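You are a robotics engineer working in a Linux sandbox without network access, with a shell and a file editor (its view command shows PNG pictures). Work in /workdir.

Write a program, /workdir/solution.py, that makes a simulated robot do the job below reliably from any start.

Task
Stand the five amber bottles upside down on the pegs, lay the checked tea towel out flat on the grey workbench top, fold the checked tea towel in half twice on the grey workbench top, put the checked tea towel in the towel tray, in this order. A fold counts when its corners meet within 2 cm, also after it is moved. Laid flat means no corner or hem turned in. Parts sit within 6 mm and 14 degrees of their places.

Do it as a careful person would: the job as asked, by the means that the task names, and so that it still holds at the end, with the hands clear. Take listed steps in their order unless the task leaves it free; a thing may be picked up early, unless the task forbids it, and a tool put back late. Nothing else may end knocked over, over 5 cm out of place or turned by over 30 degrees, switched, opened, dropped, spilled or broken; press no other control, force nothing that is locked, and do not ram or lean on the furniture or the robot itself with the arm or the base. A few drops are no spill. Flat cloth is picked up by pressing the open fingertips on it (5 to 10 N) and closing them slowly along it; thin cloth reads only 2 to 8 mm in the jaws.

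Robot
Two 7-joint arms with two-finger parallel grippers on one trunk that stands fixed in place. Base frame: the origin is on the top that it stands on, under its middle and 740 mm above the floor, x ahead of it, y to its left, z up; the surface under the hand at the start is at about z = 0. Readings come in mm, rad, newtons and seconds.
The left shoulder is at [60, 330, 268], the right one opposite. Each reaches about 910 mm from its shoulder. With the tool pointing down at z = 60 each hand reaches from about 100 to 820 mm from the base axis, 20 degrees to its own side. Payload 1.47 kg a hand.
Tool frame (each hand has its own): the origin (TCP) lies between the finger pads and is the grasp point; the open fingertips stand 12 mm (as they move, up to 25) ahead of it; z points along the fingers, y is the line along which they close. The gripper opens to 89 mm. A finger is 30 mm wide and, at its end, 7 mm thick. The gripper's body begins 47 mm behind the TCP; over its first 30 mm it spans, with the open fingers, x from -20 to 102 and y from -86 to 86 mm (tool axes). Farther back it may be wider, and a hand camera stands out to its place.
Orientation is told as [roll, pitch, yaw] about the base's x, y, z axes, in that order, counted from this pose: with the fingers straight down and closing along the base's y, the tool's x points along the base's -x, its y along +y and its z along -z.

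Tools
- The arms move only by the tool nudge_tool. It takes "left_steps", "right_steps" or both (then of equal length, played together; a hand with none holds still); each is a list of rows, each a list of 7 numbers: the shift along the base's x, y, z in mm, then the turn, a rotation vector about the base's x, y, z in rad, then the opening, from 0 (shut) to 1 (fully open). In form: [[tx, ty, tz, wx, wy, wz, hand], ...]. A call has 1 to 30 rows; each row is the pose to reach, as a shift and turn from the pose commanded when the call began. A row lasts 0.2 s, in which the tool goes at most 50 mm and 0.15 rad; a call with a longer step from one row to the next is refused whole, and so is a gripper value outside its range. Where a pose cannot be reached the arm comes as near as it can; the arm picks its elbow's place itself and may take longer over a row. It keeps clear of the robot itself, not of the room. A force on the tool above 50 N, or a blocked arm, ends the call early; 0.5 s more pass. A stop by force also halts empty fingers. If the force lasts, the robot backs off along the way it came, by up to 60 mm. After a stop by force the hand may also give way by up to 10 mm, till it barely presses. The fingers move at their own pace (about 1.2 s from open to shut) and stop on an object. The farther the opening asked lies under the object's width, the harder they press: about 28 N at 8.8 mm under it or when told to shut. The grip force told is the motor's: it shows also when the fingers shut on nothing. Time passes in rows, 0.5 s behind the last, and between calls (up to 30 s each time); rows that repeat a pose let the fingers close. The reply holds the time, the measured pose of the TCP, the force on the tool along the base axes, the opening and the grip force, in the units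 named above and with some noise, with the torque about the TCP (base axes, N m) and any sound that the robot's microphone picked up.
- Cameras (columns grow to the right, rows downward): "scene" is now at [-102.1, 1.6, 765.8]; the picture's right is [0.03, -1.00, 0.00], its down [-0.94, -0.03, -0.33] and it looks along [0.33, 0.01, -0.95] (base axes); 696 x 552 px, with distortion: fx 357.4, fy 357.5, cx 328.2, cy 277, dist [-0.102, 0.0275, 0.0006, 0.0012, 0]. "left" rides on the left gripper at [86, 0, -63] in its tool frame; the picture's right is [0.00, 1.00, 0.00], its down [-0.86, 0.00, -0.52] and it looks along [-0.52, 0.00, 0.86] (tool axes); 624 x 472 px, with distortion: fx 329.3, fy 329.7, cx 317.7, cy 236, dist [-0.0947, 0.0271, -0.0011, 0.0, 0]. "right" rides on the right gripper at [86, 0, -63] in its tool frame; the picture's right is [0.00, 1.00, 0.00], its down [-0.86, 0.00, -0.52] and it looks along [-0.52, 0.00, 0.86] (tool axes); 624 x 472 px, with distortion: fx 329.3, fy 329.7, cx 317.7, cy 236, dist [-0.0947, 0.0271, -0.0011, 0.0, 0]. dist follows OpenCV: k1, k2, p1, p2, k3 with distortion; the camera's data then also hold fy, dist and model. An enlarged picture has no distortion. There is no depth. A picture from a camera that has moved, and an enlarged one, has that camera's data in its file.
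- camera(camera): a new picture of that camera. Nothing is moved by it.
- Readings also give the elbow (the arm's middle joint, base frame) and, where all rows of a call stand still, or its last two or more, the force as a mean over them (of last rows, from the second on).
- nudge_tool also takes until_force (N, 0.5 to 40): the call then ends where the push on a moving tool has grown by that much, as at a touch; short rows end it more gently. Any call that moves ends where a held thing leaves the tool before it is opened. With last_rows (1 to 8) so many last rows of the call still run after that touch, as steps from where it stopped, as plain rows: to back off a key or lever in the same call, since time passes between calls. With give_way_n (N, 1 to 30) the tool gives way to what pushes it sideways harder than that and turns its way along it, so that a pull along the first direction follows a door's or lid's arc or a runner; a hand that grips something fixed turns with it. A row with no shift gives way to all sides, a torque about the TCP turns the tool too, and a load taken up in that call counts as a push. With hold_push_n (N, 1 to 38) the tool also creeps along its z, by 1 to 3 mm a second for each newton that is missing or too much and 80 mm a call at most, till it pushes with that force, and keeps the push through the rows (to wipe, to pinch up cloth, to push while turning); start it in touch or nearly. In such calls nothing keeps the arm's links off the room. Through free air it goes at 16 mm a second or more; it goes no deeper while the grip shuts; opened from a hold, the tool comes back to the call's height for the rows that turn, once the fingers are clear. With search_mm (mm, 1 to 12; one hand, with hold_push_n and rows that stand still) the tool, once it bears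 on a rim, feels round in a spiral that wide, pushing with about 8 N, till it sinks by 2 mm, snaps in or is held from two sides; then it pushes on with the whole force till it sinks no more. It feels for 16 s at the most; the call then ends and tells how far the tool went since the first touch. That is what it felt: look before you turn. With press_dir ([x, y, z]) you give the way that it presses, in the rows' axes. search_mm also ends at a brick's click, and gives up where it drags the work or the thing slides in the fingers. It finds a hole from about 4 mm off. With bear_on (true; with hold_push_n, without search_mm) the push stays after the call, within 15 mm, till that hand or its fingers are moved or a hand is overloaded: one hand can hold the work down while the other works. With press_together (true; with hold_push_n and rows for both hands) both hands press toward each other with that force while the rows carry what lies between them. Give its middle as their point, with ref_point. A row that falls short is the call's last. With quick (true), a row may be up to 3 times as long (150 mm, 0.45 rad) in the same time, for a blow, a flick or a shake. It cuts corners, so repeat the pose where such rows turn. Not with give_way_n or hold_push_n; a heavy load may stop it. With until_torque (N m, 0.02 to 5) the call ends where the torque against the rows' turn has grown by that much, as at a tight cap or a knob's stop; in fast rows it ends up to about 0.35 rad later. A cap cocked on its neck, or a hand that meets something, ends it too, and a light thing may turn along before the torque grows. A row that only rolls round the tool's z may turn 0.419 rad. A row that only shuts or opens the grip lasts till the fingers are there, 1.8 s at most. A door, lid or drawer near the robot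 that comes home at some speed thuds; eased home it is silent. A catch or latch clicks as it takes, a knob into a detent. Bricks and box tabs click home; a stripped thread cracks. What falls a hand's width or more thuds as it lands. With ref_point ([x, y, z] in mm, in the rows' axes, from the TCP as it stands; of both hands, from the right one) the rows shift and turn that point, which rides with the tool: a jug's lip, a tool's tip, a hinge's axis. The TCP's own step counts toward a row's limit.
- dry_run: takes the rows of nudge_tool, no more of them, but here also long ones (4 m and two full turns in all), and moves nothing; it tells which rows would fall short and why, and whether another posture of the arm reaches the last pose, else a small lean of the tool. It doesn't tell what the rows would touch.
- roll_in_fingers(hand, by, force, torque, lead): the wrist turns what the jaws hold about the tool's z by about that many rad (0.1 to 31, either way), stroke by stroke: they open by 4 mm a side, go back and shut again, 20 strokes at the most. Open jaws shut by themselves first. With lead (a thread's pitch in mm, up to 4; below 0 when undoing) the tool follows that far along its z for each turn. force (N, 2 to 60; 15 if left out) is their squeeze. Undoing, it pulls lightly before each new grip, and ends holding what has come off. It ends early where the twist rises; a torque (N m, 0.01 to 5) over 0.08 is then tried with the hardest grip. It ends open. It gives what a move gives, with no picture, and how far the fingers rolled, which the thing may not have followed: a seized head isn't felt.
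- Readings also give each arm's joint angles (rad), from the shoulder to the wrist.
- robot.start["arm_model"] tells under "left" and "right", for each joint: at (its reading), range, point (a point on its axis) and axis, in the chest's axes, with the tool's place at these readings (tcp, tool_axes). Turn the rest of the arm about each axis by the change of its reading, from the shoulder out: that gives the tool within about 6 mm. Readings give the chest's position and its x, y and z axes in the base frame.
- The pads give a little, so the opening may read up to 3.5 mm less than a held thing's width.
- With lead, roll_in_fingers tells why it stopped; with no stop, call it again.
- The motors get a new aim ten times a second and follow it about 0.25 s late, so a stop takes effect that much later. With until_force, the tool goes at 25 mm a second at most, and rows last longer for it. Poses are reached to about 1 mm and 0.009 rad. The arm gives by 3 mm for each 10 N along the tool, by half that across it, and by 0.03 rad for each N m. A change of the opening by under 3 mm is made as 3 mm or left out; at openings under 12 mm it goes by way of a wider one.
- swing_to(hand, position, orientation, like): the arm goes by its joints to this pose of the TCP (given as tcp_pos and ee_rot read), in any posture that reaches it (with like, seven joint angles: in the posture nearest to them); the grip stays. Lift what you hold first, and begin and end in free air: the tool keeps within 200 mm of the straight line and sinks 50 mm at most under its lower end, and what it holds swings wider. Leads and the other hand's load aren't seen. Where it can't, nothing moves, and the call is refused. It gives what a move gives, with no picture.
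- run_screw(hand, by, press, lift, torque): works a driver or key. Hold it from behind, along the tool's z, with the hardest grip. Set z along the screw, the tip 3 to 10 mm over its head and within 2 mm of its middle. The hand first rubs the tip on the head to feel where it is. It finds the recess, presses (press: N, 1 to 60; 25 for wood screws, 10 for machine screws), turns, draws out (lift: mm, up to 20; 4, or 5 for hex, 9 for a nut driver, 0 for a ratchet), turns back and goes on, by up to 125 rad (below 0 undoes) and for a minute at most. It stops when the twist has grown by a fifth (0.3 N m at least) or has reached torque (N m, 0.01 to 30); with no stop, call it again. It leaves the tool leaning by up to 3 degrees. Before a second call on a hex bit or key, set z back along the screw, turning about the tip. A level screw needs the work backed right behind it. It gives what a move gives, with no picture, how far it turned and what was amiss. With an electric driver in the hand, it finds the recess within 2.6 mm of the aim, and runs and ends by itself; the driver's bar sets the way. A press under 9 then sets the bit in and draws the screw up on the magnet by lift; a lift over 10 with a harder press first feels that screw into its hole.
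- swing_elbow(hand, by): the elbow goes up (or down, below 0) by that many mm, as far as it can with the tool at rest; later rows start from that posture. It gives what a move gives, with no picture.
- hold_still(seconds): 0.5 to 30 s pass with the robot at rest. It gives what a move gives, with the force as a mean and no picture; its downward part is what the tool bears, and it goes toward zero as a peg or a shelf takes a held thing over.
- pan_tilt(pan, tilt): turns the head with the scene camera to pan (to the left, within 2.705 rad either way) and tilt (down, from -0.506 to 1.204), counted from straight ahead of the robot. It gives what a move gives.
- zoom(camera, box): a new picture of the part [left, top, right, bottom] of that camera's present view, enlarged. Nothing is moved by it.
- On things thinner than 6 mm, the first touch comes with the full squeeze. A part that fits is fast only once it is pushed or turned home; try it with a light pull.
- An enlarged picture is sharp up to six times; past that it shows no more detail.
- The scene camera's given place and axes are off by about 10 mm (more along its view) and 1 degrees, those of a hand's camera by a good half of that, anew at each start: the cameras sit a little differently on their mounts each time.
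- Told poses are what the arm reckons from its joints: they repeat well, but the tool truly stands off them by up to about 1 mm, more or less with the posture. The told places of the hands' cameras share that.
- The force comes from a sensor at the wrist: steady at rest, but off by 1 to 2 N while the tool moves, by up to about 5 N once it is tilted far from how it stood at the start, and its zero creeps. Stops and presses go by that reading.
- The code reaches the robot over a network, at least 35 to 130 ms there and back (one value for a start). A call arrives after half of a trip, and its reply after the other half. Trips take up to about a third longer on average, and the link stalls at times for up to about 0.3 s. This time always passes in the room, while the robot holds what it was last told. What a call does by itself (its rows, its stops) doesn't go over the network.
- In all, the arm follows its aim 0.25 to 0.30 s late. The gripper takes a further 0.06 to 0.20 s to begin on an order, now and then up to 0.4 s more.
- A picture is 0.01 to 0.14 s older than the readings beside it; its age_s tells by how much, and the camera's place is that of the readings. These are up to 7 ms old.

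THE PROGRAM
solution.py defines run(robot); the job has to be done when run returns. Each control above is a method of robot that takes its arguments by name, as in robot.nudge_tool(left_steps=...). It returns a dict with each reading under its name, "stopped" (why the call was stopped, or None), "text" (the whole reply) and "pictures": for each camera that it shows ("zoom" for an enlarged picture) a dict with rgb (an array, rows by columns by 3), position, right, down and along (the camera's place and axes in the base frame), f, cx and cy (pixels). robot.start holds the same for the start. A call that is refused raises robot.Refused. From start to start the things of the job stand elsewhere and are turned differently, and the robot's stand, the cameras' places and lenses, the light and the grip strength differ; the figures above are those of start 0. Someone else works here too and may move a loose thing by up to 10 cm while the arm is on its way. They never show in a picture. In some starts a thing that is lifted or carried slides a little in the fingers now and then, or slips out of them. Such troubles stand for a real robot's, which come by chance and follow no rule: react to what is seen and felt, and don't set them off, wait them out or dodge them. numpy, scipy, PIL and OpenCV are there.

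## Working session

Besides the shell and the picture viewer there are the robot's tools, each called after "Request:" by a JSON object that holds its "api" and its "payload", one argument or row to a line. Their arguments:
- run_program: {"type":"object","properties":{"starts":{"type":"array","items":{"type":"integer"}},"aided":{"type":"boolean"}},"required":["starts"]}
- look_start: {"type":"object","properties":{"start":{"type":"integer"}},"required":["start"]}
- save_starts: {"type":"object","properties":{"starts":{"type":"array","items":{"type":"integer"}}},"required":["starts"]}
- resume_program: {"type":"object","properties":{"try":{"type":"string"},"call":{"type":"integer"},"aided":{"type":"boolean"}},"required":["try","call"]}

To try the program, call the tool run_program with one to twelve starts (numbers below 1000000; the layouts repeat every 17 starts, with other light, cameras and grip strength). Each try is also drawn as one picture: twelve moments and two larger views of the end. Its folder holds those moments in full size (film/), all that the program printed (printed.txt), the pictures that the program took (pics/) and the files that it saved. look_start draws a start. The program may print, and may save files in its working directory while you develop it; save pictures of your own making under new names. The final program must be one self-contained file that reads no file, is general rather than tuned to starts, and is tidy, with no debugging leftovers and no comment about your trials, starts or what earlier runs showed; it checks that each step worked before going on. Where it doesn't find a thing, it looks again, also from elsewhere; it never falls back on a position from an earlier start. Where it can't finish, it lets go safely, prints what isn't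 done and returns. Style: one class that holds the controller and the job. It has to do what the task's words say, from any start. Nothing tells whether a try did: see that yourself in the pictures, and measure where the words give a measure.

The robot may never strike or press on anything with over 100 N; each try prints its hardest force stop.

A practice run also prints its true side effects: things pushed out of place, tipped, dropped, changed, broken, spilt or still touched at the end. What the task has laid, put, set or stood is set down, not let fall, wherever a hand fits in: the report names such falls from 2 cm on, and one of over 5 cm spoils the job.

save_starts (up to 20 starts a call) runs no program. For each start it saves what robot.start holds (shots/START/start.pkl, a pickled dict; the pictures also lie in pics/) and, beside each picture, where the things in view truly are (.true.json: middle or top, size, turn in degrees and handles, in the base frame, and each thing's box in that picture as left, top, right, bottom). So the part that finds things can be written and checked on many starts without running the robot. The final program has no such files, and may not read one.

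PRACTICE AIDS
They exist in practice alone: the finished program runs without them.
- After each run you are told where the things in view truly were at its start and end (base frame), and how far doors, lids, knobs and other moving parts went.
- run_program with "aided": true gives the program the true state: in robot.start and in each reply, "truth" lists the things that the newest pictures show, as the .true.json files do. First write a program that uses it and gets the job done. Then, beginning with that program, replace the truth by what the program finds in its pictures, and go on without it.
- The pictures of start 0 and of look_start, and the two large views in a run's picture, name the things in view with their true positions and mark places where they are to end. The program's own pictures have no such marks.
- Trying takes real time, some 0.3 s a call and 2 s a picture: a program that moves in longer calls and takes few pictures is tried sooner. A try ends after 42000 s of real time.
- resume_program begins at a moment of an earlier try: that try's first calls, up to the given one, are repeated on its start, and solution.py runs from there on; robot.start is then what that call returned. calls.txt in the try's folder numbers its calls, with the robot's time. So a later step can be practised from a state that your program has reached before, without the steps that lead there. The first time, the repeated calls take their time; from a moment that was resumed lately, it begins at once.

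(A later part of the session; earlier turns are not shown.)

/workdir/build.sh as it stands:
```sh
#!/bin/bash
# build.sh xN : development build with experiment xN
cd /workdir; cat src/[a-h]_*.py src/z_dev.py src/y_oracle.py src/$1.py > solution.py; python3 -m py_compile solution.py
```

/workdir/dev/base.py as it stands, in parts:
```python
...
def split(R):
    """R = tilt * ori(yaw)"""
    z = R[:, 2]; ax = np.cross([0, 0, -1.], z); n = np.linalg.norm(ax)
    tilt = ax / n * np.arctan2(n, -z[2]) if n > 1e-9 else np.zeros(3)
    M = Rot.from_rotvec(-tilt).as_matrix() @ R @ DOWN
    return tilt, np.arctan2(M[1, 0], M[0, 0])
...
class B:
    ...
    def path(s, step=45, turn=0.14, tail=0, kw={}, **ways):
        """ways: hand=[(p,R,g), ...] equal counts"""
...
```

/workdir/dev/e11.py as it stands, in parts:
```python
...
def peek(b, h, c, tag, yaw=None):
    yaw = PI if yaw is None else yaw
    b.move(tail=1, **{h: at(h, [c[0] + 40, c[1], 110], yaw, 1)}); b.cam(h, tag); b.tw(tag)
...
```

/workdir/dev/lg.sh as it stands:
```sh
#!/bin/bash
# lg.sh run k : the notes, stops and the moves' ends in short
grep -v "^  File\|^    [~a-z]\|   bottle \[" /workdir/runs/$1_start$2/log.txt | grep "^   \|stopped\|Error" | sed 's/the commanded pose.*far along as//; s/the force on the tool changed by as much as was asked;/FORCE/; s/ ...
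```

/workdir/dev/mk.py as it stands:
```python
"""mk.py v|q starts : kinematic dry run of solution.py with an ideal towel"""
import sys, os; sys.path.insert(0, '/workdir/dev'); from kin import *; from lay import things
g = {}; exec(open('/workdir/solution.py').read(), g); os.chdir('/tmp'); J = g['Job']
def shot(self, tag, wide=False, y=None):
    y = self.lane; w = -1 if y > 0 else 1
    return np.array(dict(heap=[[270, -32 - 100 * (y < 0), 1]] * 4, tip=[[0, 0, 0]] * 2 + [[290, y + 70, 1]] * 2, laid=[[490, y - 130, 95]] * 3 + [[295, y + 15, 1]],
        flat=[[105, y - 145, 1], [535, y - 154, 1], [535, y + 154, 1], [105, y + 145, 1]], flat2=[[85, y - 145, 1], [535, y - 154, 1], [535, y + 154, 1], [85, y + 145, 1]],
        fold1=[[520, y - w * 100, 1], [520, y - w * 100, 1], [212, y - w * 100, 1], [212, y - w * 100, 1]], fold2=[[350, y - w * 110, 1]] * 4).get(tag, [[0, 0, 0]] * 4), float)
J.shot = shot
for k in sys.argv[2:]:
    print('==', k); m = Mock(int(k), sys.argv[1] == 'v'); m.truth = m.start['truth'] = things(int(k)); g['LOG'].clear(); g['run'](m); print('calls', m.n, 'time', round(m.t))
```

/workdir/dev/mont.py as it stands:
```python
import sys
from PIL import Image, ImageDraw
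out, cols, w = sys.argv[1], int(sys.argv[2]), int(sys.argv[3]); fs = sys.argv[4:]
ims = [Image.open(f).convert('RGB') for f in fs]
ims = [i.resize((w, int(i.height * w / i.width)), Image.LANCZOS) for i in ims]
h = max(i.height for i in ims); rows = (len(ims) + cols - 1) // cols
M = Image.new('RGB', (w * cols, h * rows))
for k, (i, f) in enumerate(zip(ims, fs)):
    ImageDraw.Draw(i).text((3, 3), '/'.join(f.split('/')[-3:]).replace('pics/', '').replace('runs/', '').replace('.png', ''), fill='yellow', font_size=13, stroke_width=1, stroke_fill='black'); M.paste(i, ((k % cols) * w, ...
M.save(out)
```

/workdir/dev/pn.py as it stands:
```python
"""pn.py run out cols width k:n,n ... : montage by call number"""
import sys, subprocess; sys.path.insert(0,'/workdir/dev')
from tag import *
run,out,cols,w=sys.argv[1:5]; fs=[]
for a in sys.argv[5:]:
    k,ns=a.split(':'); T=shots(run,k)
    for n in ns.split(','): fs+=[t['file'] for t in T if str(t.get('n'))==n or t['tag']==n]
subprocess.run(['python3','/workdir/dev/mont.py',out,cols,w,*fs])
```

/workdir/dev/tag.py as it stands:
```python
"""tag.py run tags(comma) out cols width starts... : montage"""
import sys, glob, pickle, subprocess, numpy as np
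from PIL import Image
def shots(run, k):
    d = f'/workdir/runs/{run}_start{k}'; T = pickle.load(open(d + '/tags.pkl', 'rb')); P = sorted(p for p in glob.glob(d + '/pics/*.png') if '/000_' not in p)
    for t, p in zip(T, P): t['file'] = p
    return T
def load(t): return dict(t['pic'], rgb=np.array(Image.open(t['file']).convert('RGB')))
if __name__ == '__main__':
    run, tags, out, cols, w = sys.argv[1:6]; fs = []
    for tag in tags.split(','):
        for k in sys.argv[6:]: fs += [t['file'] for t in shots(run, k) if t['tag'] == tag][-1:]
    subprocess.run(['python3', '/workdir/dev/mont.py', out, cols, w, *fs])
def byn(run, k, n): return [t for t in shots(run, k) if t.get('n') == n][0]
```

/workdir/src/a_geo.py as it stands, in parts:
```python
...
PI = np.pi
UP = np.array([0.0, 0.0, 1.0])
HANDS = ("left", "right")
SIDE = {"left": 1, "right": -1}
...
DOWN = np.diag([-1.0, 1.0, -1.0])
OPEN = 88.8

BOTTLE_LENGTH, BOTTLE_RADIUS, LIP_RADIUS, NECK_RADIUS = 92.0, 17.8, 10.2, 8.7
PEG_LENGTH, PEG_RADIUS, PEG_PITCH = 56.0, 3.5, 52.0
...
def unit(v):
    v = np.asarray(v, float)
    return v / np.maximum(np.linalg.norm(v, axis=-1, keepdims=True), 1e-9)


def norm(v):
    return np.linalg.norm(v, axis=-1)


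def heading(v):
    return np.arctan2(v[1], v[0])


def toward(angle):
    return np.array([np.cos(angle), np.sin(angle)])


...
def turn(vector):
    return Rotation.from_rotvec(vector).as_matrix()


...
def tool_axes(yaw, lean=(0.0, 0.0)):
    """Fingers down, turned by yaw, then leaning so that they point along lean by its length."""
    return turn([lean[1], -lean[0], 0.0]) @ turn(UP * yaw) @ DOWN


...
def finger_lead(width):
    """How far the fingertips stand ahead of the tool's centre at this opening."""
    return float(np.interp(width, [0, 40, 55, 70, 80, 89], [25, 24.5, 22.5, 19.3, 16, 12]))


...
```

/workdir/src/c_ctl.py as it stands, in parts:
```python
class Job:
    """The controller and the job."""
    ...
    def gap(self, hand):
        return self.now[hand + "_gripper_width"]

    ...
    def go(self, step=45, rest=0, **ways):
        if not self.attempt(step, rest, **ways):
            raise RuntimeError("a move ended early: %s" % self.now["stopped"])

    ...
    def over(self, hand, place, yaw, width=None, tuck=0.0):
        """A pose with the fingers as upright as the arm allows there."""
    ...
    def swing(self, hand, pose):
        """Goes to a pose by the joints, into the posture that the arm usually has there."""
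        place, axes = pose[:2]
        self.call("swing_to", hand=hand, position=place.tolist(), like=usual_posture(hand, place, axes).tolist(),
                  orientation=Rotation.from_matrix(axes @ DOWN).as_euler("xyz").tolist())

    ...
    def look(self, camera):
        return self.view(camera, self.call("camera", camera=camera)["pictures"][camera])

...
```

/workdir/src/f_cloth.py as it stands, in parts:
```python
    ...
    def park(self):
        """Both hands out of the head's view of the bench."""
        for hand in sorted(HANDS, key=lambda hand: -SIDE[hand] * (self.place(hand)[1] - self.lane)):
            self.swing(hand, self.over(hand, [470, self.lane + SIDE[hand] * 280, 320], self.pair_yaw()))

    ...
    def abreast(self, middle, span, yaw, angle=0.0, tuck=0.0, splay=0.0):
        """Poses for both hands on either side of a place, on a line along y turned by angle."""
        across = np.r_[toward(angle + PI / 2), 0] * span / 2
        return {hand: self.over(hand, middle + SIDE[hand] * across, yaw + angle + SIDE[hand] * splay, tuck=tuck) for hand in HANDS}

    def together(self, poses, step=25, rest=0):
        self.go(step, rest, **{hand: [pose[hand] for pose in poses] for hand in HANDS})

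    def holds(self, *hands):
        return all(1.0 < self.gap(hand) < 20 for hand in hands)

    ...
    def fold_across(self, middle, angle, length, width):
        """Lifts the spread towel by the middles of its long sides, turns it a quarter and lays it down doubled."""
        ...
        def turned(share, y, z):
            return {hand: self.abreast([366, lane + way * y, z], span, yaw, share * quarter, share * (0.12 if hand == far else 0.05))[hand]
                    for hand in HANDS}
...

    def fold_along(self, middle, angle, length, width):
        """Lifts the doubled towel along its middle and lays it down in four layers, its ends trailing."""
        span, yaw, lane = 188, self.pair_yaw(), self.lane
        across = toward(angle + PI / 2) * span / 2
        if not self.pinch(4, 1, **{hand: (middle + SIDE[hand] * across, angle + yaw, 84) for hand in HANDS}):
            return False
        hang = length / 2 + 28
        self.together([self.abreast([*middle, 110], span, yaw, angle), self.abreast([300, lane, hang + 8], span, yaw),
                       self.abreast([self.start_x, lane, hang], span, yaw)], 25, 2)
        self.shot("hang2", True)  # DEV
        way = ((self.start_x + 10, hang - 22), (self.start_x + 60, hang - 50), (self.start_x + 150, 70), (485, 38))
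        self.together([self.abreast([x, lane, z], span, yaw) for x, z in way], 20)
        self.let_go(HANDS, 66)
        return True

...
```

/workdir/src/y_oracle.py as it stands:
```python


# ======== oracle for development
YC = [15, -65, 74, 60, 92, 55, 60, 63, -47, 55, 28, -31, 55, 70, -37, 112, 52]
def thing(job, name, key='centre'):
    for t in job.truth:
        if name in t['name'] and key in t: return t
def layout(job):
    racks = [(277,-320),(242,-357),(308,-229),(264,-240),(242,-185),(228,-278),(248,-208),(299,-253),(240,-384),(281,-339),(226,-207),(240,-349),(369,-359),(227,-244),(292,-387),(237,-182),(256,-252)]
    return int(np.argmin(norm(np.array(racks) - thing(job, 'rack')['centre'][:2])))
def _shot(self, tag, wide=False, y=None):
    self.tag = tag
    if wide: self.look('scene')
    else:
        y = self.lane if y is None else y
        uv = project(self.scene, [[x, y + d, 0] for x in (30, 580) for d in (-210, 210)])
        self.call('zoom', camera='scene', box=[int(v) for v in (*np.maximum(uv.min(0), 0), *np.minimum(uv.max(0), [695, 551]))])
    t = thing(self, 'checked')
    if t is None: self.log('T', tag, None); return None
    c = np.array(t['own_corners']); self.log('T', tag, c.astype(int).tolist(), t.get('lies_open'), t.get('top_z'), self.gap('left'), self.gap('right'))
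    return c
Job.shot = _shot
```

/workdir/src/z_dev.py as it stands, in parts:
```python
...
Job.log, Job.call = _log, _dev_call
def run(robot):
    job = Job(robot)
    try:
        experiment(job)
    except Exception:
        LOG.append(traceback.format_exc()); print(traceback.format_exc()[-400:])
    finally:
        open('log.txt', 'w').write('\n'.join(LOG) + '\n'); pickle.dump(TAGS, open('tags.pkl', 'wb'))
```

```bash
cd /workdir; grep -n "T flat" -B4 -A8 runs/018_start3/log.txt | cut -c1-200; sed -n 40,62p runs/018_start3/calls.txt | cut -c1-120; grep -n "T flat" -B3 runs/018_start11/log.txt | cut -c1-100; python3 -c "
import pickle
s=pickle.load(open('shots/3/start.pkl','rb')); print(s.keys()); print(s['arm_model'])
import json; print([t for t in json.load(open('shots/3/pics/000_scene.true.json'))['things'] if 'top' in t['name'] or 'tray' in t['name']])"
```

```text
49-#40 together nudge t=88.6 r9  l[329.5, 209.7, 220.0][0.021, 0.023, 0.599] F[0.2, -0.3, 0.3] w59.6 q[0.65, -0.6, -0.21, 2.58, -0.11, 1.18, -2.02] r[328.9, -89.7, 219.8][-0.009, 0.005, -0.602] F[-0.1
50-#41 park swing t=93.4 r18  l[470.0, 339.6, 320.2][0.0, 0.0, -1.573] F[0.2, -0.3, 0.2] w59.6 q[-0.08, -0.24, 0.05, 2.02, 0.01, 1.35, 1.54]
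51-#42 park swing t=94.9 r6  r[469.7, -220.2, 320.1][0.002, 0.0, -1.578] F[0.1, 0.0, -0.4] w60.1 q[0.32, -0.19, -0.06, 1.98, -0.01, 1.35, -1.29]
52-#43 _shot zoom t=94.9 r2  
53:   T flat [[155, -88, 1], [539, -105, 2], [551, 206, 1], [102, 201, 1]] 0.97 20.0 59.6 60.1
54-   variant a
55-#44 fold_across swing t=99.1 r15  l[400.6, 259.6, 260.1][-0.002, -0.002, 1.569] F[0.2, 0.0, 0.1] w59.6 q[0.35, -0.44, -0.12, 2.37, -0.06, 1.21, -1.31]
56-#45 fold_across swing t=103.7 r17  r[399.5, -139.8, 260.2][-0.002, 0.0, 1.569] F[-0.2, -0.2, 0.2] w60.1 q[0.4, -0.29, 0.1, 2.25, 0.03, 1.18, 2.06]
57-#46 pinch nudge t=106.2 r9  l[322.9, 189.2, 140.1][0.002, 0.0, 1.543] F[0.4, -0.1, 0.1] w45.5 q[0.46, -0.48, 0.04, 2.76, 0.02, 0.86, -1.13] r[317.6, -75.8, 139.7][0.003, -0.003, 1.545] F[0.0, -0.3,
58-#47 pinch camer t=106.2 r2  
59-#48 pinch camer t=106.2 r1  
60-#49 pinch nudge t=108.0 r8  l[324.1, 187.6, 27.2][0.002, 0.0, 1.543] F[0.1, 0.1, 0.5] w45.5 q[0.45, -0.09, 0.04, 2.85, 0.01, 0.38, -1.12] r[316.5, -75.5, 27.7][0.0, 0.004, 1.545] F[0.0, -0.2, 0.2] 
61-#50 pinch nudge t=115.8 r83  l[324.4, 187.4, 26.3][-0.004, -0.002, 1.543] F[-1.0, 1.6, 7.0] w4.4 q[0.45, -0.08, 0.04, 2.86, 0.0, 0.37, -1.1] r[316.8, -73.9, 26.7][-0.005, 0.002, 1.547] F[-0.9, -0.4
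40 88.6 s nudge_tool
41 93.4 s swing_to
42 94.9 s swing_to
43 95.0 s zoom
44 99.1 s swing_to
45 103.7 s swing_to
46 106.2 s nudge_tool
47 106.3 s camera
48 106.5 s camera
49 108.0 s nudge_tool
50 115.8 s nudge_tool
51 118.5 s nudge_tool
52 122.6 s nudge_tool
53 126.1 s nudge_tool
54 130.5 s nudge_tool
55 132.6 s nudge_tool
56 135.4 s swing_to
57 137.7 s swing_to
58 137.9 s zoom
59 140.9 s nudge_tool
60 141.1 s camera
61 141.2 s camera
62 142.7 s nudge_tool
54-#44 park swing t=110.7 r16  r[469.6, -311.1, 319.7][-0.002, 0.0, 1.573] F[0.2, 0.3, 0.0] w60.4 q[
55-#45 park swing t=112.8 r8  l[469.9, 248.5, 320.0][0.002, 0.004, 1.571] F[0.1, -0.2, -0.2] w59.6 q
56-#46 _shot zoom t=112.8 r1  
57:   T flat [[126, -188, 1], [525, -227, 3], [555, 83, -14], [120, 115, 1]] 0.95 32.0 59.6 60.4
--
64-#52 park swing t=135.4 r17  r[470.4, -311.5, 320.1][0.002, -0.004, 1.574] F[0.1, 0.1, -0.2] w20.4
65-#53 park swing t=138.1 r7  l[469.8, 248.2, 320.0][0.004, 0.0, 1.571] F[0.3, -0.1, -0.4] w19.6 q[0
66-#54 _shot zoom t=138.1 r2  
67:   T flat2 [[81, -192, 6], [516, -227, 3], [553, 82, -5], [115, 112, 1]] 0.98 15.0 19.6 20.4
dict_keys(['stopped', 'text', 'time', 'left_tcp_pos', 'left_ee_rot', 'left_ft_force', 'left_ft_torque', 'left_gripper_width', 'left_grip_force', 'left_joint angles', 'left_elbow', 'right_tcp_pos', 'right_ee_rot', 'right_ft_force', 'right_ft_torque', 'right_gripper_width', 'right_grip_force', 'right_joint angles', 'right_elbow', 'chest position', 'chest axes', 'head pan, tilt', 'pictures', 'arm_model'])
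{'left': {'at': [1.06552, -0.39706, -0.3927, 2.11063, -0.15097, 1.4029, -2.41571], 'range': [[-3.05433, 3.05433], [-2.02458, 2.05949], [-3.05433, 3.05433], [-0.05236, 3.15905], [-3.05433, 3.05433], [-1.65806, 3.10669], [-3.05433, 3.05433]], 'point': [[60.0, 330.0, 0.0], [60.0, 330.0, 0.0], [5.2, 429.1, 270.2], [44.4, 399.7, 289.0], [314.2, 175.7, 307.1], [314.2, 175.7, 307.1], [371.0, 125.3, 210.1]], 'axis': [[0.0, 0.0, -1.0], [0.8751, 0.484, 0.0], [0.1872, -0.3384, -0.9222], [0.6377, 0.756, -0.148], [-0.7372, 0.6546, 0.1676], [0.664, 0.7477, 0.0003], [0.0001, -0.0005, 1.0]], 'slides': [False, False, False, False, False, False, False], 'tcp': [371.0, 125.4, 60.3], 'tool_axes': [[-1.0, 0.0004, 0.0001], [0.0004, 1.0, 0.0005], [-0.0001, 0.0005, -1.0]]}, 'right': {'at': [1.0081, -0.46548, -0.35867, 2.08445, -0.1576, 1.49802, -2.44224], 'range': [[-3.05433, 3.05433], [-2.02458, 2.05949], [-3.05433, 3.05433], [-0.05236, 3.15905], [-3.05433, 3.05433], [-1.65806, 3.10669], [-3.05433, 3.05433]], 'point': [[60.0, -330.0, 0.0], [60.0, -330.0, 0.0], [-10.2, -441.2, 261.9], [28.9, -413.9, 283.9], [303.0, -200.6, 335.3], [303.0, -200.6, 335.3], [361.2, -151.7, 238.2]], 'axis': [[0.0, 0.0, 1.0], [-0.8458, 0.5334, 0.0], [-0.2394, -0.3797, 0.8936], [-0.6247, 0.7648, 0.1576], [0.765, 0.6399, -0.073], [-0.6416, 0.7671, 0.001], [-0.0009, 0.0006, -1.0]], 'slides': [False, False, False, False, False, False, False], 'tcp': [361.1, -151.7, 88.4], 'tool_axes': [[-1.0, 0.0029, 0.0009], [0.0029, 1.0, 0.0006], [-0.0009, 0.0006, -1.0]]}}
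[{'name': 'grey workbench top', 'top': [123.0, 28.0, 0.0], 'size': [1420.0, 810.0], 'yaw': 90.0}, {'name': 'towel tray', 'top': [324.0, 399.0, 4.0], 'size': [242.0, 302.0], 'yaw': 91.0}, {'name': 'towel tray', 'centre': [324.0, 399.0, 13.0], 'size': [250.0, 310.0, 25.0], 'yaw': 91.0, 'tilt': 0, 'foot_top_z': [0.0, 25.0], 'box': [146, 171, 252, 278]}]
```

```bash
cd /workdir && python3 - <<'E'
import re,pickle
s=open('src/f_cloth.py').read()
i=s.index('    def fold_along')
s=s[:i]+'''    def hem_poses(self, places, tilts, width, angle=0.0):
        """Both hands with the tips of their outer fingers at these places, tilted back toward the robot."""
        poses = {}
        for hand, tilt in zip(HANDS, np.broadcast_to(tilts, 2)):
            frame = turn(UP * angle) @ turn([0, tilt, 0])
            axes = frame @ turn([-SIDE[hand] * SPLAY[hand], 0, 0]) @ tool_axes(-PI / 2)
            poses[hand] = (places[hand] - axes @ [0, width / 2, finger_lead(width)] + 15 * np.sin(SPLAY[hand]) * frame[:, 2], axes, width)
        return poses

    def hem_way(self, sides, way, shift=0.0):
        """Poses along a way of (distance beyond the bench's far edge, height, tilt, opening), each hand at its own y."""
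        return [self.hem_poses({hand: np.array([self.edge + x, sides[hand], z]) + shift for hand in HANDS}, tilt, width)
                for x, z, tilt, width in way]

    def take_hem(self, sides):
        """Scoops up the hem that overhangs the bench's far edge and grips it by its faces."""
        for hand, pose in self.hem_way(sides, [(20, 200, 0.2, 60)])[0].items():
            self.swing(hand, (pose[0] + [0, SIDE[hand] * 70, 0], pose[1]))
        self.together(self.hem_way(sides, [(40, 110, 0.45, 60), (42, 30, 0.6, 60)]), 35, 1)
        self.peek("above")  # DEV
        self.together(self.hem_way(sides, [(x, z, 0.6, 60) for x, z in ((42, -22), (14, -21), (10, -8), (6, 4))]), 15, 1)
        self.peek("scooped")  # DEV
        self.together(self.hem_way(sides, [(6, 4, 0.6, width) for width in (48, 36, 24, 12, 0, 0)]), 15, 1)
        self.peek("gripped")  # DEV
        return self.holds(*HANDS)

    def drop_hem(self, places, tilts, angle=0.0):
        """Opens the inner fingers and draws the outer ones out from under the hem."""
        opened = [self.hem_poses(places, tilts, width, angle) for width in (10, 20, 28, 28)]
        back = {hand: (place - 50 * axes[:, 2], axes, None) for hand, (place, axes, _) in opened[-1].items()}
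        self.together(opened + [back, {hand: (pose[0] + 60 * UP, None, None) for hand, pose in back.items()}], 18)

    def fold_along(self, sides, corner):
        """Takes the doubled towel by its far side, draws the other side to the bench's edge and lays the two together."""
        if not self.take_hem(sides):
            return False
        self.together(self.hem_way(sides, [(-20, 90, 0.4, 0), (-100, 220, 0.1, 0), (-100, 315, -0.1, 0), (15, 315, -0.25, 0)]), 35, 2)
        self.shot("hang2", True)  # DEV
        self.together(self.hem_way(sides, [(12, 225, -0.15, 0), (-120, 100, 0, 0), (-215, 45, 0.1, 0)]), 25, 1)
        x = -215
        for _ in range(3):
            laid = self.laid_corner()
            if laid[0] - corner[0] < 4:
                break
            x -= laid[0] - corner[0]
            self.together(self.hem_way(sides, [(x, 45, 0.1, 0)]), 15, 1)
        self.together(self.hem_way(sides, [(-145, 120, 0.2, 0), (-75, 90, 0.45, 0)]), 20, 1)
        shift = np.r_[self.laid_corner() - corner, 0]
        self.peek("flip")  # DEV
        self.together(self.hem_way(sides, [(-15, 35, 0.6, 0), (6, 10, 0.6, 0)], shift), 15, 1)
        self.peek("over")  # DEV
        self.drop_hem({hand: np.array([self.edge + 6, sides[hand], 10]) + shift for hand in HANDS}, 0.6)
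        return True

    def stow(self, sides, middle):
        """Takes the folded towel by its hems, its middle at this y, and lays it down in the tray."""
        if not self.take_hem(sides):
            return False
        self.together(self.hem_way(sides, [(-15, 80, 0.45, 0), (-60, 185, 0.2, 0)]), 25)
        centre, angle = self.tray[:2], self.tray[2]

        def over_tray(along, z):
            places = {hand: np.r_[centre + along * toward(angle) + (sides[hand] - middle) * toward(angle + PI / 2), z] for hand in HANDS}
            return places, (np.interp(places["left"][0], [210, 300, 380], [0.65, 0.4, 0.3]), 0.1)
        self.together([self.hem_poses(*over_tray(-75, 185), 0, angle)], 30, 3)
        self.shot("hang3", True)  # DEV
        self.together([self.hem_poses(*over_tray(*step), 0, angle) for step in ((-75, 140), (-40, 112), (60, 35), (90, 18))], 18, 1)
        self.peek("down")  # DEV
        self.drop_hem(*over_tray(90, 18), angle)
        self.go(right=[self.over("right", [430, centre[1] - 220, 250], -PI / 2)], left=[self.over("left", [420, centre[1] + 180, 250], -PI / 2)])
        return True
'''
s=s.replace("self.abreast([366, lane + way * y, z]","self.abreast([self.edge + 23 - width / 2, lane + way * y, z]")
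open('src/f_cloth.py','w').write(s)
s=open('src/a_geo.py').read()
if 'SPLAY' not in s: s=s.replace('OPEN = 88.8\n','OPEN = 88.8\nSPLAY = {"left": 0.15, "right": 0.38}\n')
open('src/a_geo.py','w').write(s)
am=pickle.load(open('shots/3/start.pkl','rb'))['arm_model']
s=open('src/z_dev.py').read()
if 'ARM_MODEL' not in s:
    s=s.replace("def run(robot):\n","ARM_MODEL = %r\ndef run(robot):\n    robot.start.setdefault('arm_model', ARM_MODEL)\n"%am)
open('src/z_dev.py','w').write(s)
s=open('src/y_oracle.py').read()
if '_peek' not in s:
    s+='''def _peek(self, tag):
    for h in HANDS:
        self.tag = tag; self.look(h)
    t = thing(self, 'checked')
    if t: self.log('P', tag, np.array(t['own_corners']).astype(int).tolist(), self.gap('left'), self.gap('right'))
Job.peek = _peek
Job.edge = 528.0
def sheet(c):
    far = sorted(np.argsort(-c[:, 0])[:2], key=lambda j: -c[j][1]); near = sorted(np.argsort(c[:, 0])[:2], key=lambda j: -c[j][1])
    return c[far, :2], c[near, :2]
'''
open('src/y_oracle.py','w').write(s)
E
cat > src/x3.py <<'E'
def laid_corner(self):
    c = self.shot('drawn')[self.free]; p = c.mean(0)
    return np.array([self.edge + np.hypot(p[0] - self.edge, min(0, p[2])) if p[0] > self.edge - 3 else p[0], p[1]])
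Job.laid_corner = laid_corner
def finish(job):
    lane = job.lane; job.park(); c = job.shot('fold1')
    if np.ptp(c[:, 1]) > 90: return
    o = np.argsort(c[:, 0]); job.free = o[:2]; corner = c[o[2:], :2].mean(0); way = -1 if lane > 0 else 1
    ys = sorted([corner[1] + way * 35, corner[1] + way * 197]); sides = dict(right=ys[0], left=ys[1])
    if not job.fold_along(sides, corner): return
    job.park(); c = job.shot('fold2'); o = c[:, :2].mean(0)
    job.log('SPREAD', norm(c[:, None] - c[None]).max())
    if norm(c[:, :2] - o).max() > 70: return
    ys = sorted([o[1] + way * 35, o[1] + way * 197]); sides = dict(right=ys[0], left=ys[1])
    if not job.stow(sides, o[1] + way * 109): return
    job.park(); job.swing('left', job.over('left', [job.tray[0] + 100, job.tray[1], 300], PI)); job.tag = 'tray'; job.look('left')
    c = job.shot('tray', y=job.tray[1]); job.log('SPREAD', norm(c[:, None] - c[None]).max())
def experiment(job):
    job.scene = job.look('scene'); k = layout(job); lane = job.lane = YC[k]
    T = thing(job, 'tray', 'top'); job.tray = np.array([*T['top'][:2], np.radians(T['yaw'] - 90)])
    c = job.shot('flat'); far, near = sheet(c)
    ey = unit(far[0] - far[1]); ex = np.array([ey[1], -ey[0]])
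    if not job.fold_across(far.mean(0) - ex * 225, heading(ex), 451, 308): return
    finish(job)
E
./build.sh x3 && python3 - <<'E'
s=open('/workdir/dev/mk.py').read()
s=s.replace("fold1=[[520, y - w * 100, 1], [520, y - w * 100, 1], [212, y - w * 100, 1], [212, y - w * 100, 1]], fold2=[[350, y - w * 110, 1]] * 4)","fold1=[[551, y - w * 100, 1], [551, y - w * 100, 1], [243, y - w * 100, 1], [243, y - w * 100, 1]], fold2=[[551, y - w * 100, 1]] * 4, drawn=[[553, y - w * 100, 1]] * 4)")
open('/workdir/dev/mk.py','w').write(s)
E
python3 dev/mk.py q 3 11 1 15 0 13 2>&1 | cut -c1-200
```

```text
== 3
calls 59 time 102
== 11
calls 59 time 101
== 1
calls 59 time 102
== 15
11 {'FAST left': 12} l[265, 7, 36] r[529, 7, 36]
12 {'FAST left': 3} l[265, 7, 111] r[529, 7, 111]
calls 59 time 102
== 0
calls 59 time 101
== 13
calls 59 time 102
```

Request:
{"api": "resume_program", "payload": {
  "try": "018_start3",
  "call": 43,
  "aided": true
}}

```text
start 3: the program ran to its end; ended at 215 s after 72 calls; force stops 0; side effects: none; picture: runs/019_start3/film.png
truly, at the start (base frame, mm): draining rack middle [264.0, -240.0, 52.0], turned 164.0 degrees; amber bottle middle [453.0, -377.0, 27.0], turned 87.0 degrees; amber bottle middle [456.0, -322.0, 27.0], turned 87.0 degrees; amber bottle middle [459.0, -270.0, 27.0], turned 87.0 degrees; amber bottle middle [462.0, -218.0, 27.0], turned 87.0 degrees; amber bottle middle [465.0, -169.0, 27.0], turned 87.0 degrees; checked tea towel middle [261.0, 110.0, 19.0], its own corners [[270.0, -32.0, 1.0], [325.0, 89.0, 2.0], [210.0, 199.0, 1.0], [190.0, 66.0, 1.0]], 27% lying open; grey workbench top top [123.0, 28.0, 0.0], turned 90.0 degrees; towel tray top [324.0, 399.0, 4.0], turned 91.0 degrees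; rinsing board middle [385.0, -267.0, 8.0], turned 87.0 degrees; towel tray middle [324.0, 399.0, 13.0], turned 91.0 degrees
truly, at the end (base frame, mm): draining rack middle [264.0, -240.0, 52.0], turned 164.0 degrees; amber bottle middle [453.0, -377.0, 27.0], turned 87.0 degrees; amber bottle middle [456.0, -322.0, 27.0], turned 87.0 degrees; amber bottle middle [459.0, -270.0, 27.0], turned 87.0 degrees; amber bottle middle [462.0, -218.0, 27.0], turned 87.0 degrees; amber bottle middle [465.0, -169.0, 27.0], turned 87.0 degrees; checked tea towel middle [363.0, 397.0, 15.0], its own corners [[445.0, 495.0, 11.0], [441.0, 505.0, 10.0], [316.0, 389.0, 5.0], [451.0, 506.0, 5.0]], 24% lying open; grey workbench top top [123.0, 28.0, 0.0], turned 90.0 degrees; towel tray top [324.0, 399.0, 4.0], turned 91.0 degrees; towel tray middle [324.0, 399.0, 13.0], turned 91.0 degrees; rinsing board middle [385.0, -267.0, 8.0], turned 87.0 degrees
```

```bash
cd /workdir; dev/lg.sh 019 3
```

```text
   T flat [[155, -88, 1], [539, -105, 2], [551, 206, 1], [102, 201, 1]] 0.97 20.0 59.6 60.1
   T fold1 [[557, 152, -6], [554, 165, 0], [241, 165, 6], [259, 140, 10]] 0.5 19.0 56.3 55.7
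   P above [[557, 152, -6], [554, 165, 0], [241, 165, 6], [259, 140, 10]] 60.5 59.6
   P scooped [[540, 149, 29], [540, 162, 29], [241, 165, 6], [259, 140, 10]] 60.5 59.6
   P gripped [[548, 146, 24], [550, 163, 21], [246, 163, 6], [264, 136, 8]] 3.3 3.3
   T hang2 [[537, 147, 338], [540, 163, 335], [530, 156, 22], [518, 138, 35]] 0.08 345.0 3.3 3.3
   T drawn [[316, 146, 69], [317, 163, 66], [553, 156, -45], [546, 136, -33]] 0.4 76.0 3.3 3.3
   T drawn [[299, 147, 69], [300, 164, 66], [556, 155, -26], [547, 135, -16]] 0.44 75.0 3.3 3.3
   T drawn [[295, 146, 69], [296, 163, 66], [559, 154, -23], [549, 134, -14]] 0.45 76.0 3.3 3.3
   T drawn [[464, 147, 111], [465, 164, 108], [562, 153, -8], [550, 132, -4]] 0.29 117.0 3.3 3.3
   P flip [[464, 147, 111], [465, 164, 108], [562, 153, -8], [550, 132, -4]] 3.3 3.3
   P over [[549, 130, 30], [551, 147, 27], [556, 155, -22], [552, 133, -14]] 3.3 3.3
   T fold2 [[562, 133, -5], [560, 148, -1], [552, 155, -25], [548, 133, -16]] 0.25 25.0 28.4 27.5
   SPREAD 31.37
   P above [[562, 133, -5], [560, 148, -1], [552, 155, -25], [548, 133, -16]] 60.5 59.6
   P scooped [[545, 130, 34], [542, 140, 42], [559, 149, -14], [530, 139, 14]] 60.5 60.1
   P gripped [[552, 126, 30], [552, 141, 32], [560, 148, -20], [544, 137, -1]] 4.8 4.4
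   T hang3 [[264, 491, 211], [261, 505, 214], [283, 365, 5], [257, 500, 180]] 0.1 214.0 4.0 4.0
   P down [[422, 494, 48], [418, 508, 50], [319, 386, 5], [423, 504, 15]] 4.0 4.4
   T tray [[445, 495, 11], [441, 505, 10], [316, 389, 5], [451, 506, 5]] 0.24 34.0 27.9 27.9
   SPREAD 178.64
```

```bash
cd /workdir && python3 dev/pn.py 019 /tmp/a.png 4 480 3:fold1,above,scooped,gripped,fold2,hang2 2>&1 | tail -3; ls -la --time-style=full-iso runs/019_start3/ | head; awk '/^#/{split($5,a,"r"); s+=a[2]} END{print s}' runs/019_start3/log.txt; grep "^#" runs/019_start3/log.txt | cut -c1-60 | awk '{print $1,$2,$4,$5}' | tr '\n' ';'
```

```text
total 1376
drwxr-xr-x   4 agent agent    4096 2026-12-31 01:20:12.890817454 +0000 .
drwxr-xr-x 115 agent agent    4096 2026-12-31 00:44:40.918913199 +0000 ..
-rw-r--r--   1 agent agent    2246 1970-01-01 00:00:00.000000000 +0000 calls.txt
drwxr-xr-x   2 agent agent    4096 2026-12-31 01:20:12.878817455 +0000 film
-rw-r--r--   1 agent agent 1215780 1970-01-01 00:00:00.000000000 +0000 film.png
-rw-r--r--   1 agent agent   11480 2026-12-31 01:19:46.842310637 +0000 log.txt
drwxr-xr-x   2 agent agent    4096 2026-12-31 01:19:46.824979220 +0000 pics
-rw-r--r--   1 agent agent       0 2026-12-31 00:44:41.454913175 +0000 printed.txt
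-rw-r--r--   1 agent agent   60296 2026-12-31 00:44:40.923485025 +0000 solution.py
1372
#1 experiment t=95.0 r2;#2 _shot t=95.0 r2;#3 fold_across t=99.4 r14;#4 fold_across t=104.8 r18;#5 pinch t=106.5 r8;#6 pinch t=106.5 r2;#7 pinch t=106.5 r2;#8 pinch t=108.3 r9;#9 pinch t=116.8 r125;#10 together t=119.5 r49;#11 together t=123.3 r76;#12 together t=126.8 r73;#13 let_go t=129.3 r27;#14 fold_across t=131.5 r10;#15 park t=134.4 r10;#16 park t=136.7 r7;#17 _shot t=136.7 r2;#18 take_hem t=138.3 r4;#19 take_hem t=140.5 r6;#20 together t=142.7 r9;#21 _peek t=142.7 r2;#22 _peek t=142.7 r2;#23 together t=146.3 r33;#24 _peek t=146.3 r5;#25 _peek t=146.3 r3;#26 together t=148.9 r37;#27 _peek t=148.9 r5;#28 _peek t=148.9 r5;#29 together t=153.3 r79;#30 _shot t=153.3 r4;#31 together t=157.7 r82;#32 _shot t=157.7 r4;#33 together t=159.2 r27;#34 _shot t=159.2 r4;#35 together t=160.4 r21;#36 _shot t=160.4 r4;#37 together t=161.6 r21;#38 together t=164.9 r66;#39 _shot t=164.9 r4;#40 _peek t=164.9 r4;#41 _peek t=164.9 r4;#42 together t=168.1 r48;#43 _peek t=168.1 r3;#44 _peek t=168.1 r4;#45 together t=171.3 r37;#46 park t=173.2 r9;#47 park t=175.4 r6;#48 _shot t=175.4 r2;#49 take_hem t=177.7 r5;#50 take_hem t=179.2 r4;#51 together t=182.3 r8;#52 _peek t=182.3 r2;#53 _peek t=182.3 r1;#54 together t=185.1 r17;#55 _peek t=185.1 r3;#56 _peek t=185.1 r3;#57 together t=187.5 r32;#58 _peek t=187.5 r4;#59 _peek t=187.5 r5;#60 together t=191.1 r57;#61 together t=195.4 r83;#62 _shot t=195.4 r6;#63 together t=200.4 r89;#64 _peek t=200.4 r4;#65 _peek t=200.4 r4;#66 together t=203.6 r29;#67 stow t=205.8 r7;#68 park t=208.1 r8;#69 park t=210.6 r7;#70 finish t=214.2 r10;#71 finish t=214.2 r2;#72 _shot t=214.2 r2;
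```

View /tmp/a.png

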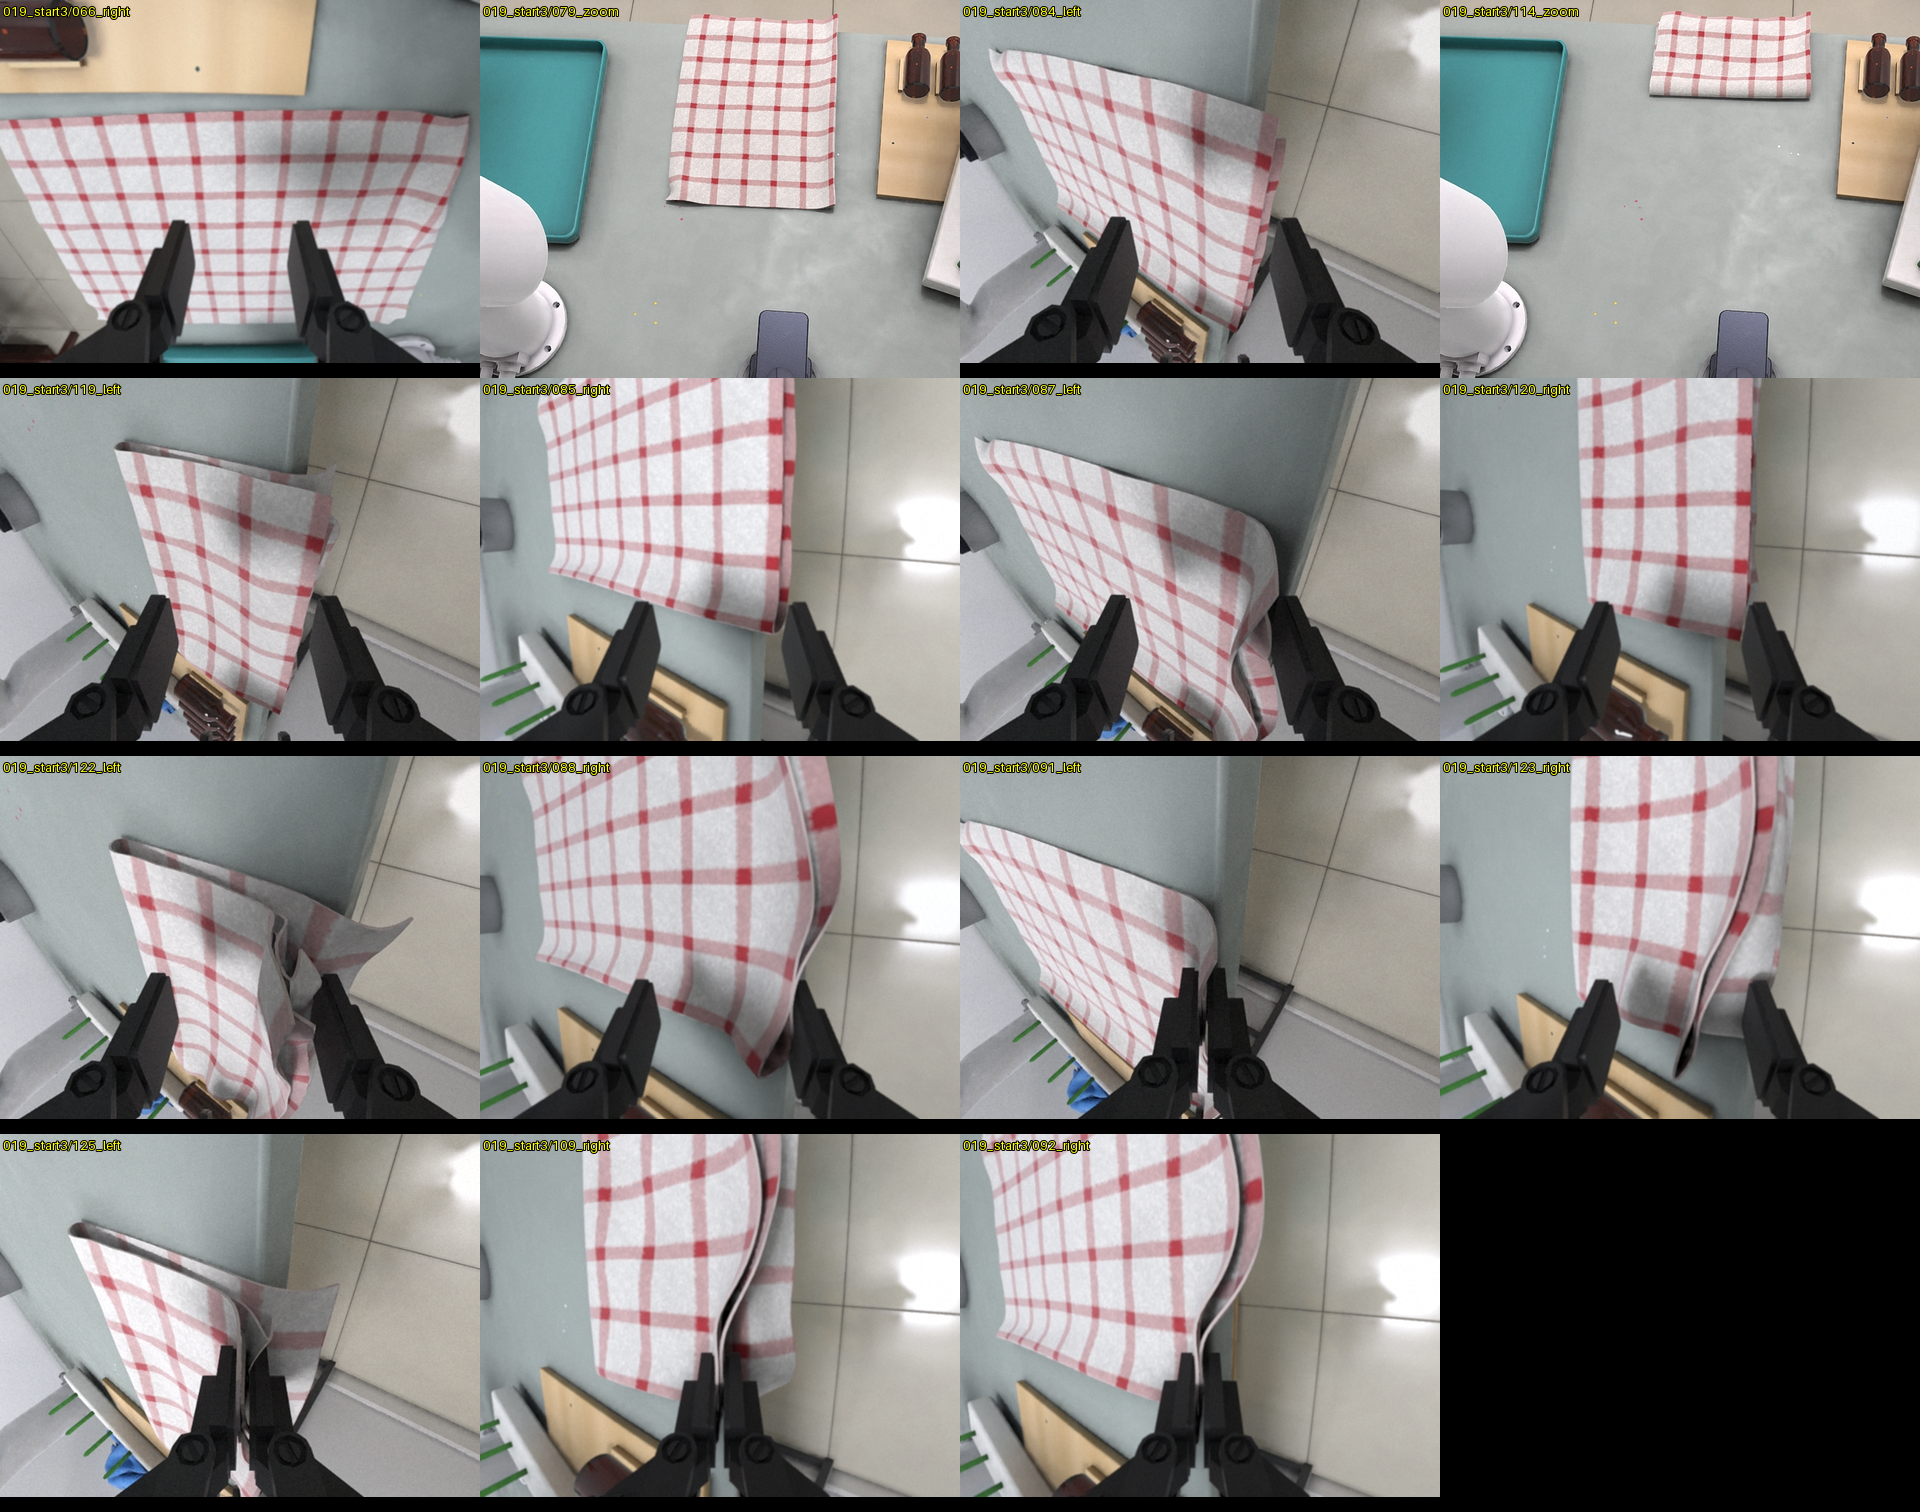

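```bash
cd /workdir; python3 - <<'E'
import sys; sys.path.insert(0,'dev')
from tag import *
import glob
T=pickle.load(open('runs/019_start3/tags.pkl','rb')); P=sorted(glob.glob('runs/019_start3/pics/*.png')); print(len(T),len(P)); print([(t['n'],t['tag']) for t in T]); print([p.split('/')[-1] for p in P])
E
cat runs/019_start3/calls.txt | sed -n '40,48p'
```

```text
32 33
[(1, 'experiment'), (2, 'flat'), (6, 'hover'), (7, 'hover'), (17, 'fold1'), (21, 'above'), (22, 'above'), (24, 'scooped'), (25, 'scooped'), (27, 'gripped'), (28, 'gripped'), (30, 'hang2'), (32, 'drawn'), (34, 'drawn'), (36, 'drawn'), (39, 'drawn'), (40, 'flip'), (41, 'flip'), (43, 'over'), (44, 'over'), (48, 'fold2'), (52, 'above'), (53, 'above'), (55, 'scooped'), (56, 'scooped'), (58, 'gripped'), (59, 'gripped'), (62, 'hang3'), (64, 'down'), (65, 'down'), (71, 'tray'), (72, 'tray')]
['058_zoom.png', '059_scene.png', '060_zoom.png', '065_left.png', '066_right.png', '079_zoom.png', '084_left.png', '085_right.png', '087_left.png', '088_right.png', '091_left.png', '092_right.png', '094_scene.png', '096_zoom.png', '098_zoom.png', '100_zoom.png', '104_zoom.png', '105_left.png', '106_right.png', '108_left.png', '109_right.png', '114_zoom.png', '119_left.png', '120_right.png', '122_left.png', '123_right.png', '125_left.png', '126_right.png', '130_scene.png', '132_left.png', '133_right.png', '140_left.png', '141_zoom.png']
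40 88.6 s nudge_tool
41 93.4 s swing_to
42 94.9 s swing_to
43 95.0 s zoom
44 95.2 s camera
45 95.4 s zoom
46 99.4 s swing_to
47 104.8 s swing_to
48 106.5 s nudge_tool
```

```bash
cd /workdir && sed -i "s|    for t, p in zip(T, P): t\['file'\] = p|    for t, p in zip(T, P[max(0, len(P) - len(T)):]): t['file'] = p|" dev/tag.py && python3 - <<'E'
from PIL import Image
d='runs/019_start3/pics/'
L=[('060_zoom.png',(150,400,330,530)),('060_zoom.png',(400,400,620,530)),('079_zoom.png',(220,240,340,330)),('084_left.png',(0,30,160,150)),('105_left.png',None),('108_left.png',None),('094_scene.png',(200,0,500,230)),('098_zoom.png',None),('140_left.png',None)]
for i,(f,b) in enumerate(L):
    im=Image.open(d+f); print(im.size); (im.crop(b) if b else im).save(f'/tmp/c{i}.png')
E
python3 dev/mont.py /tmp/a.png 3 600 /tmp/c?.png
```

```text
(696, 549)
(696, 549)
(696, 549)
(624, 472)
(624, 472)
(624, 472)
(696, 552)
(696, 549)
(624, 472)
```

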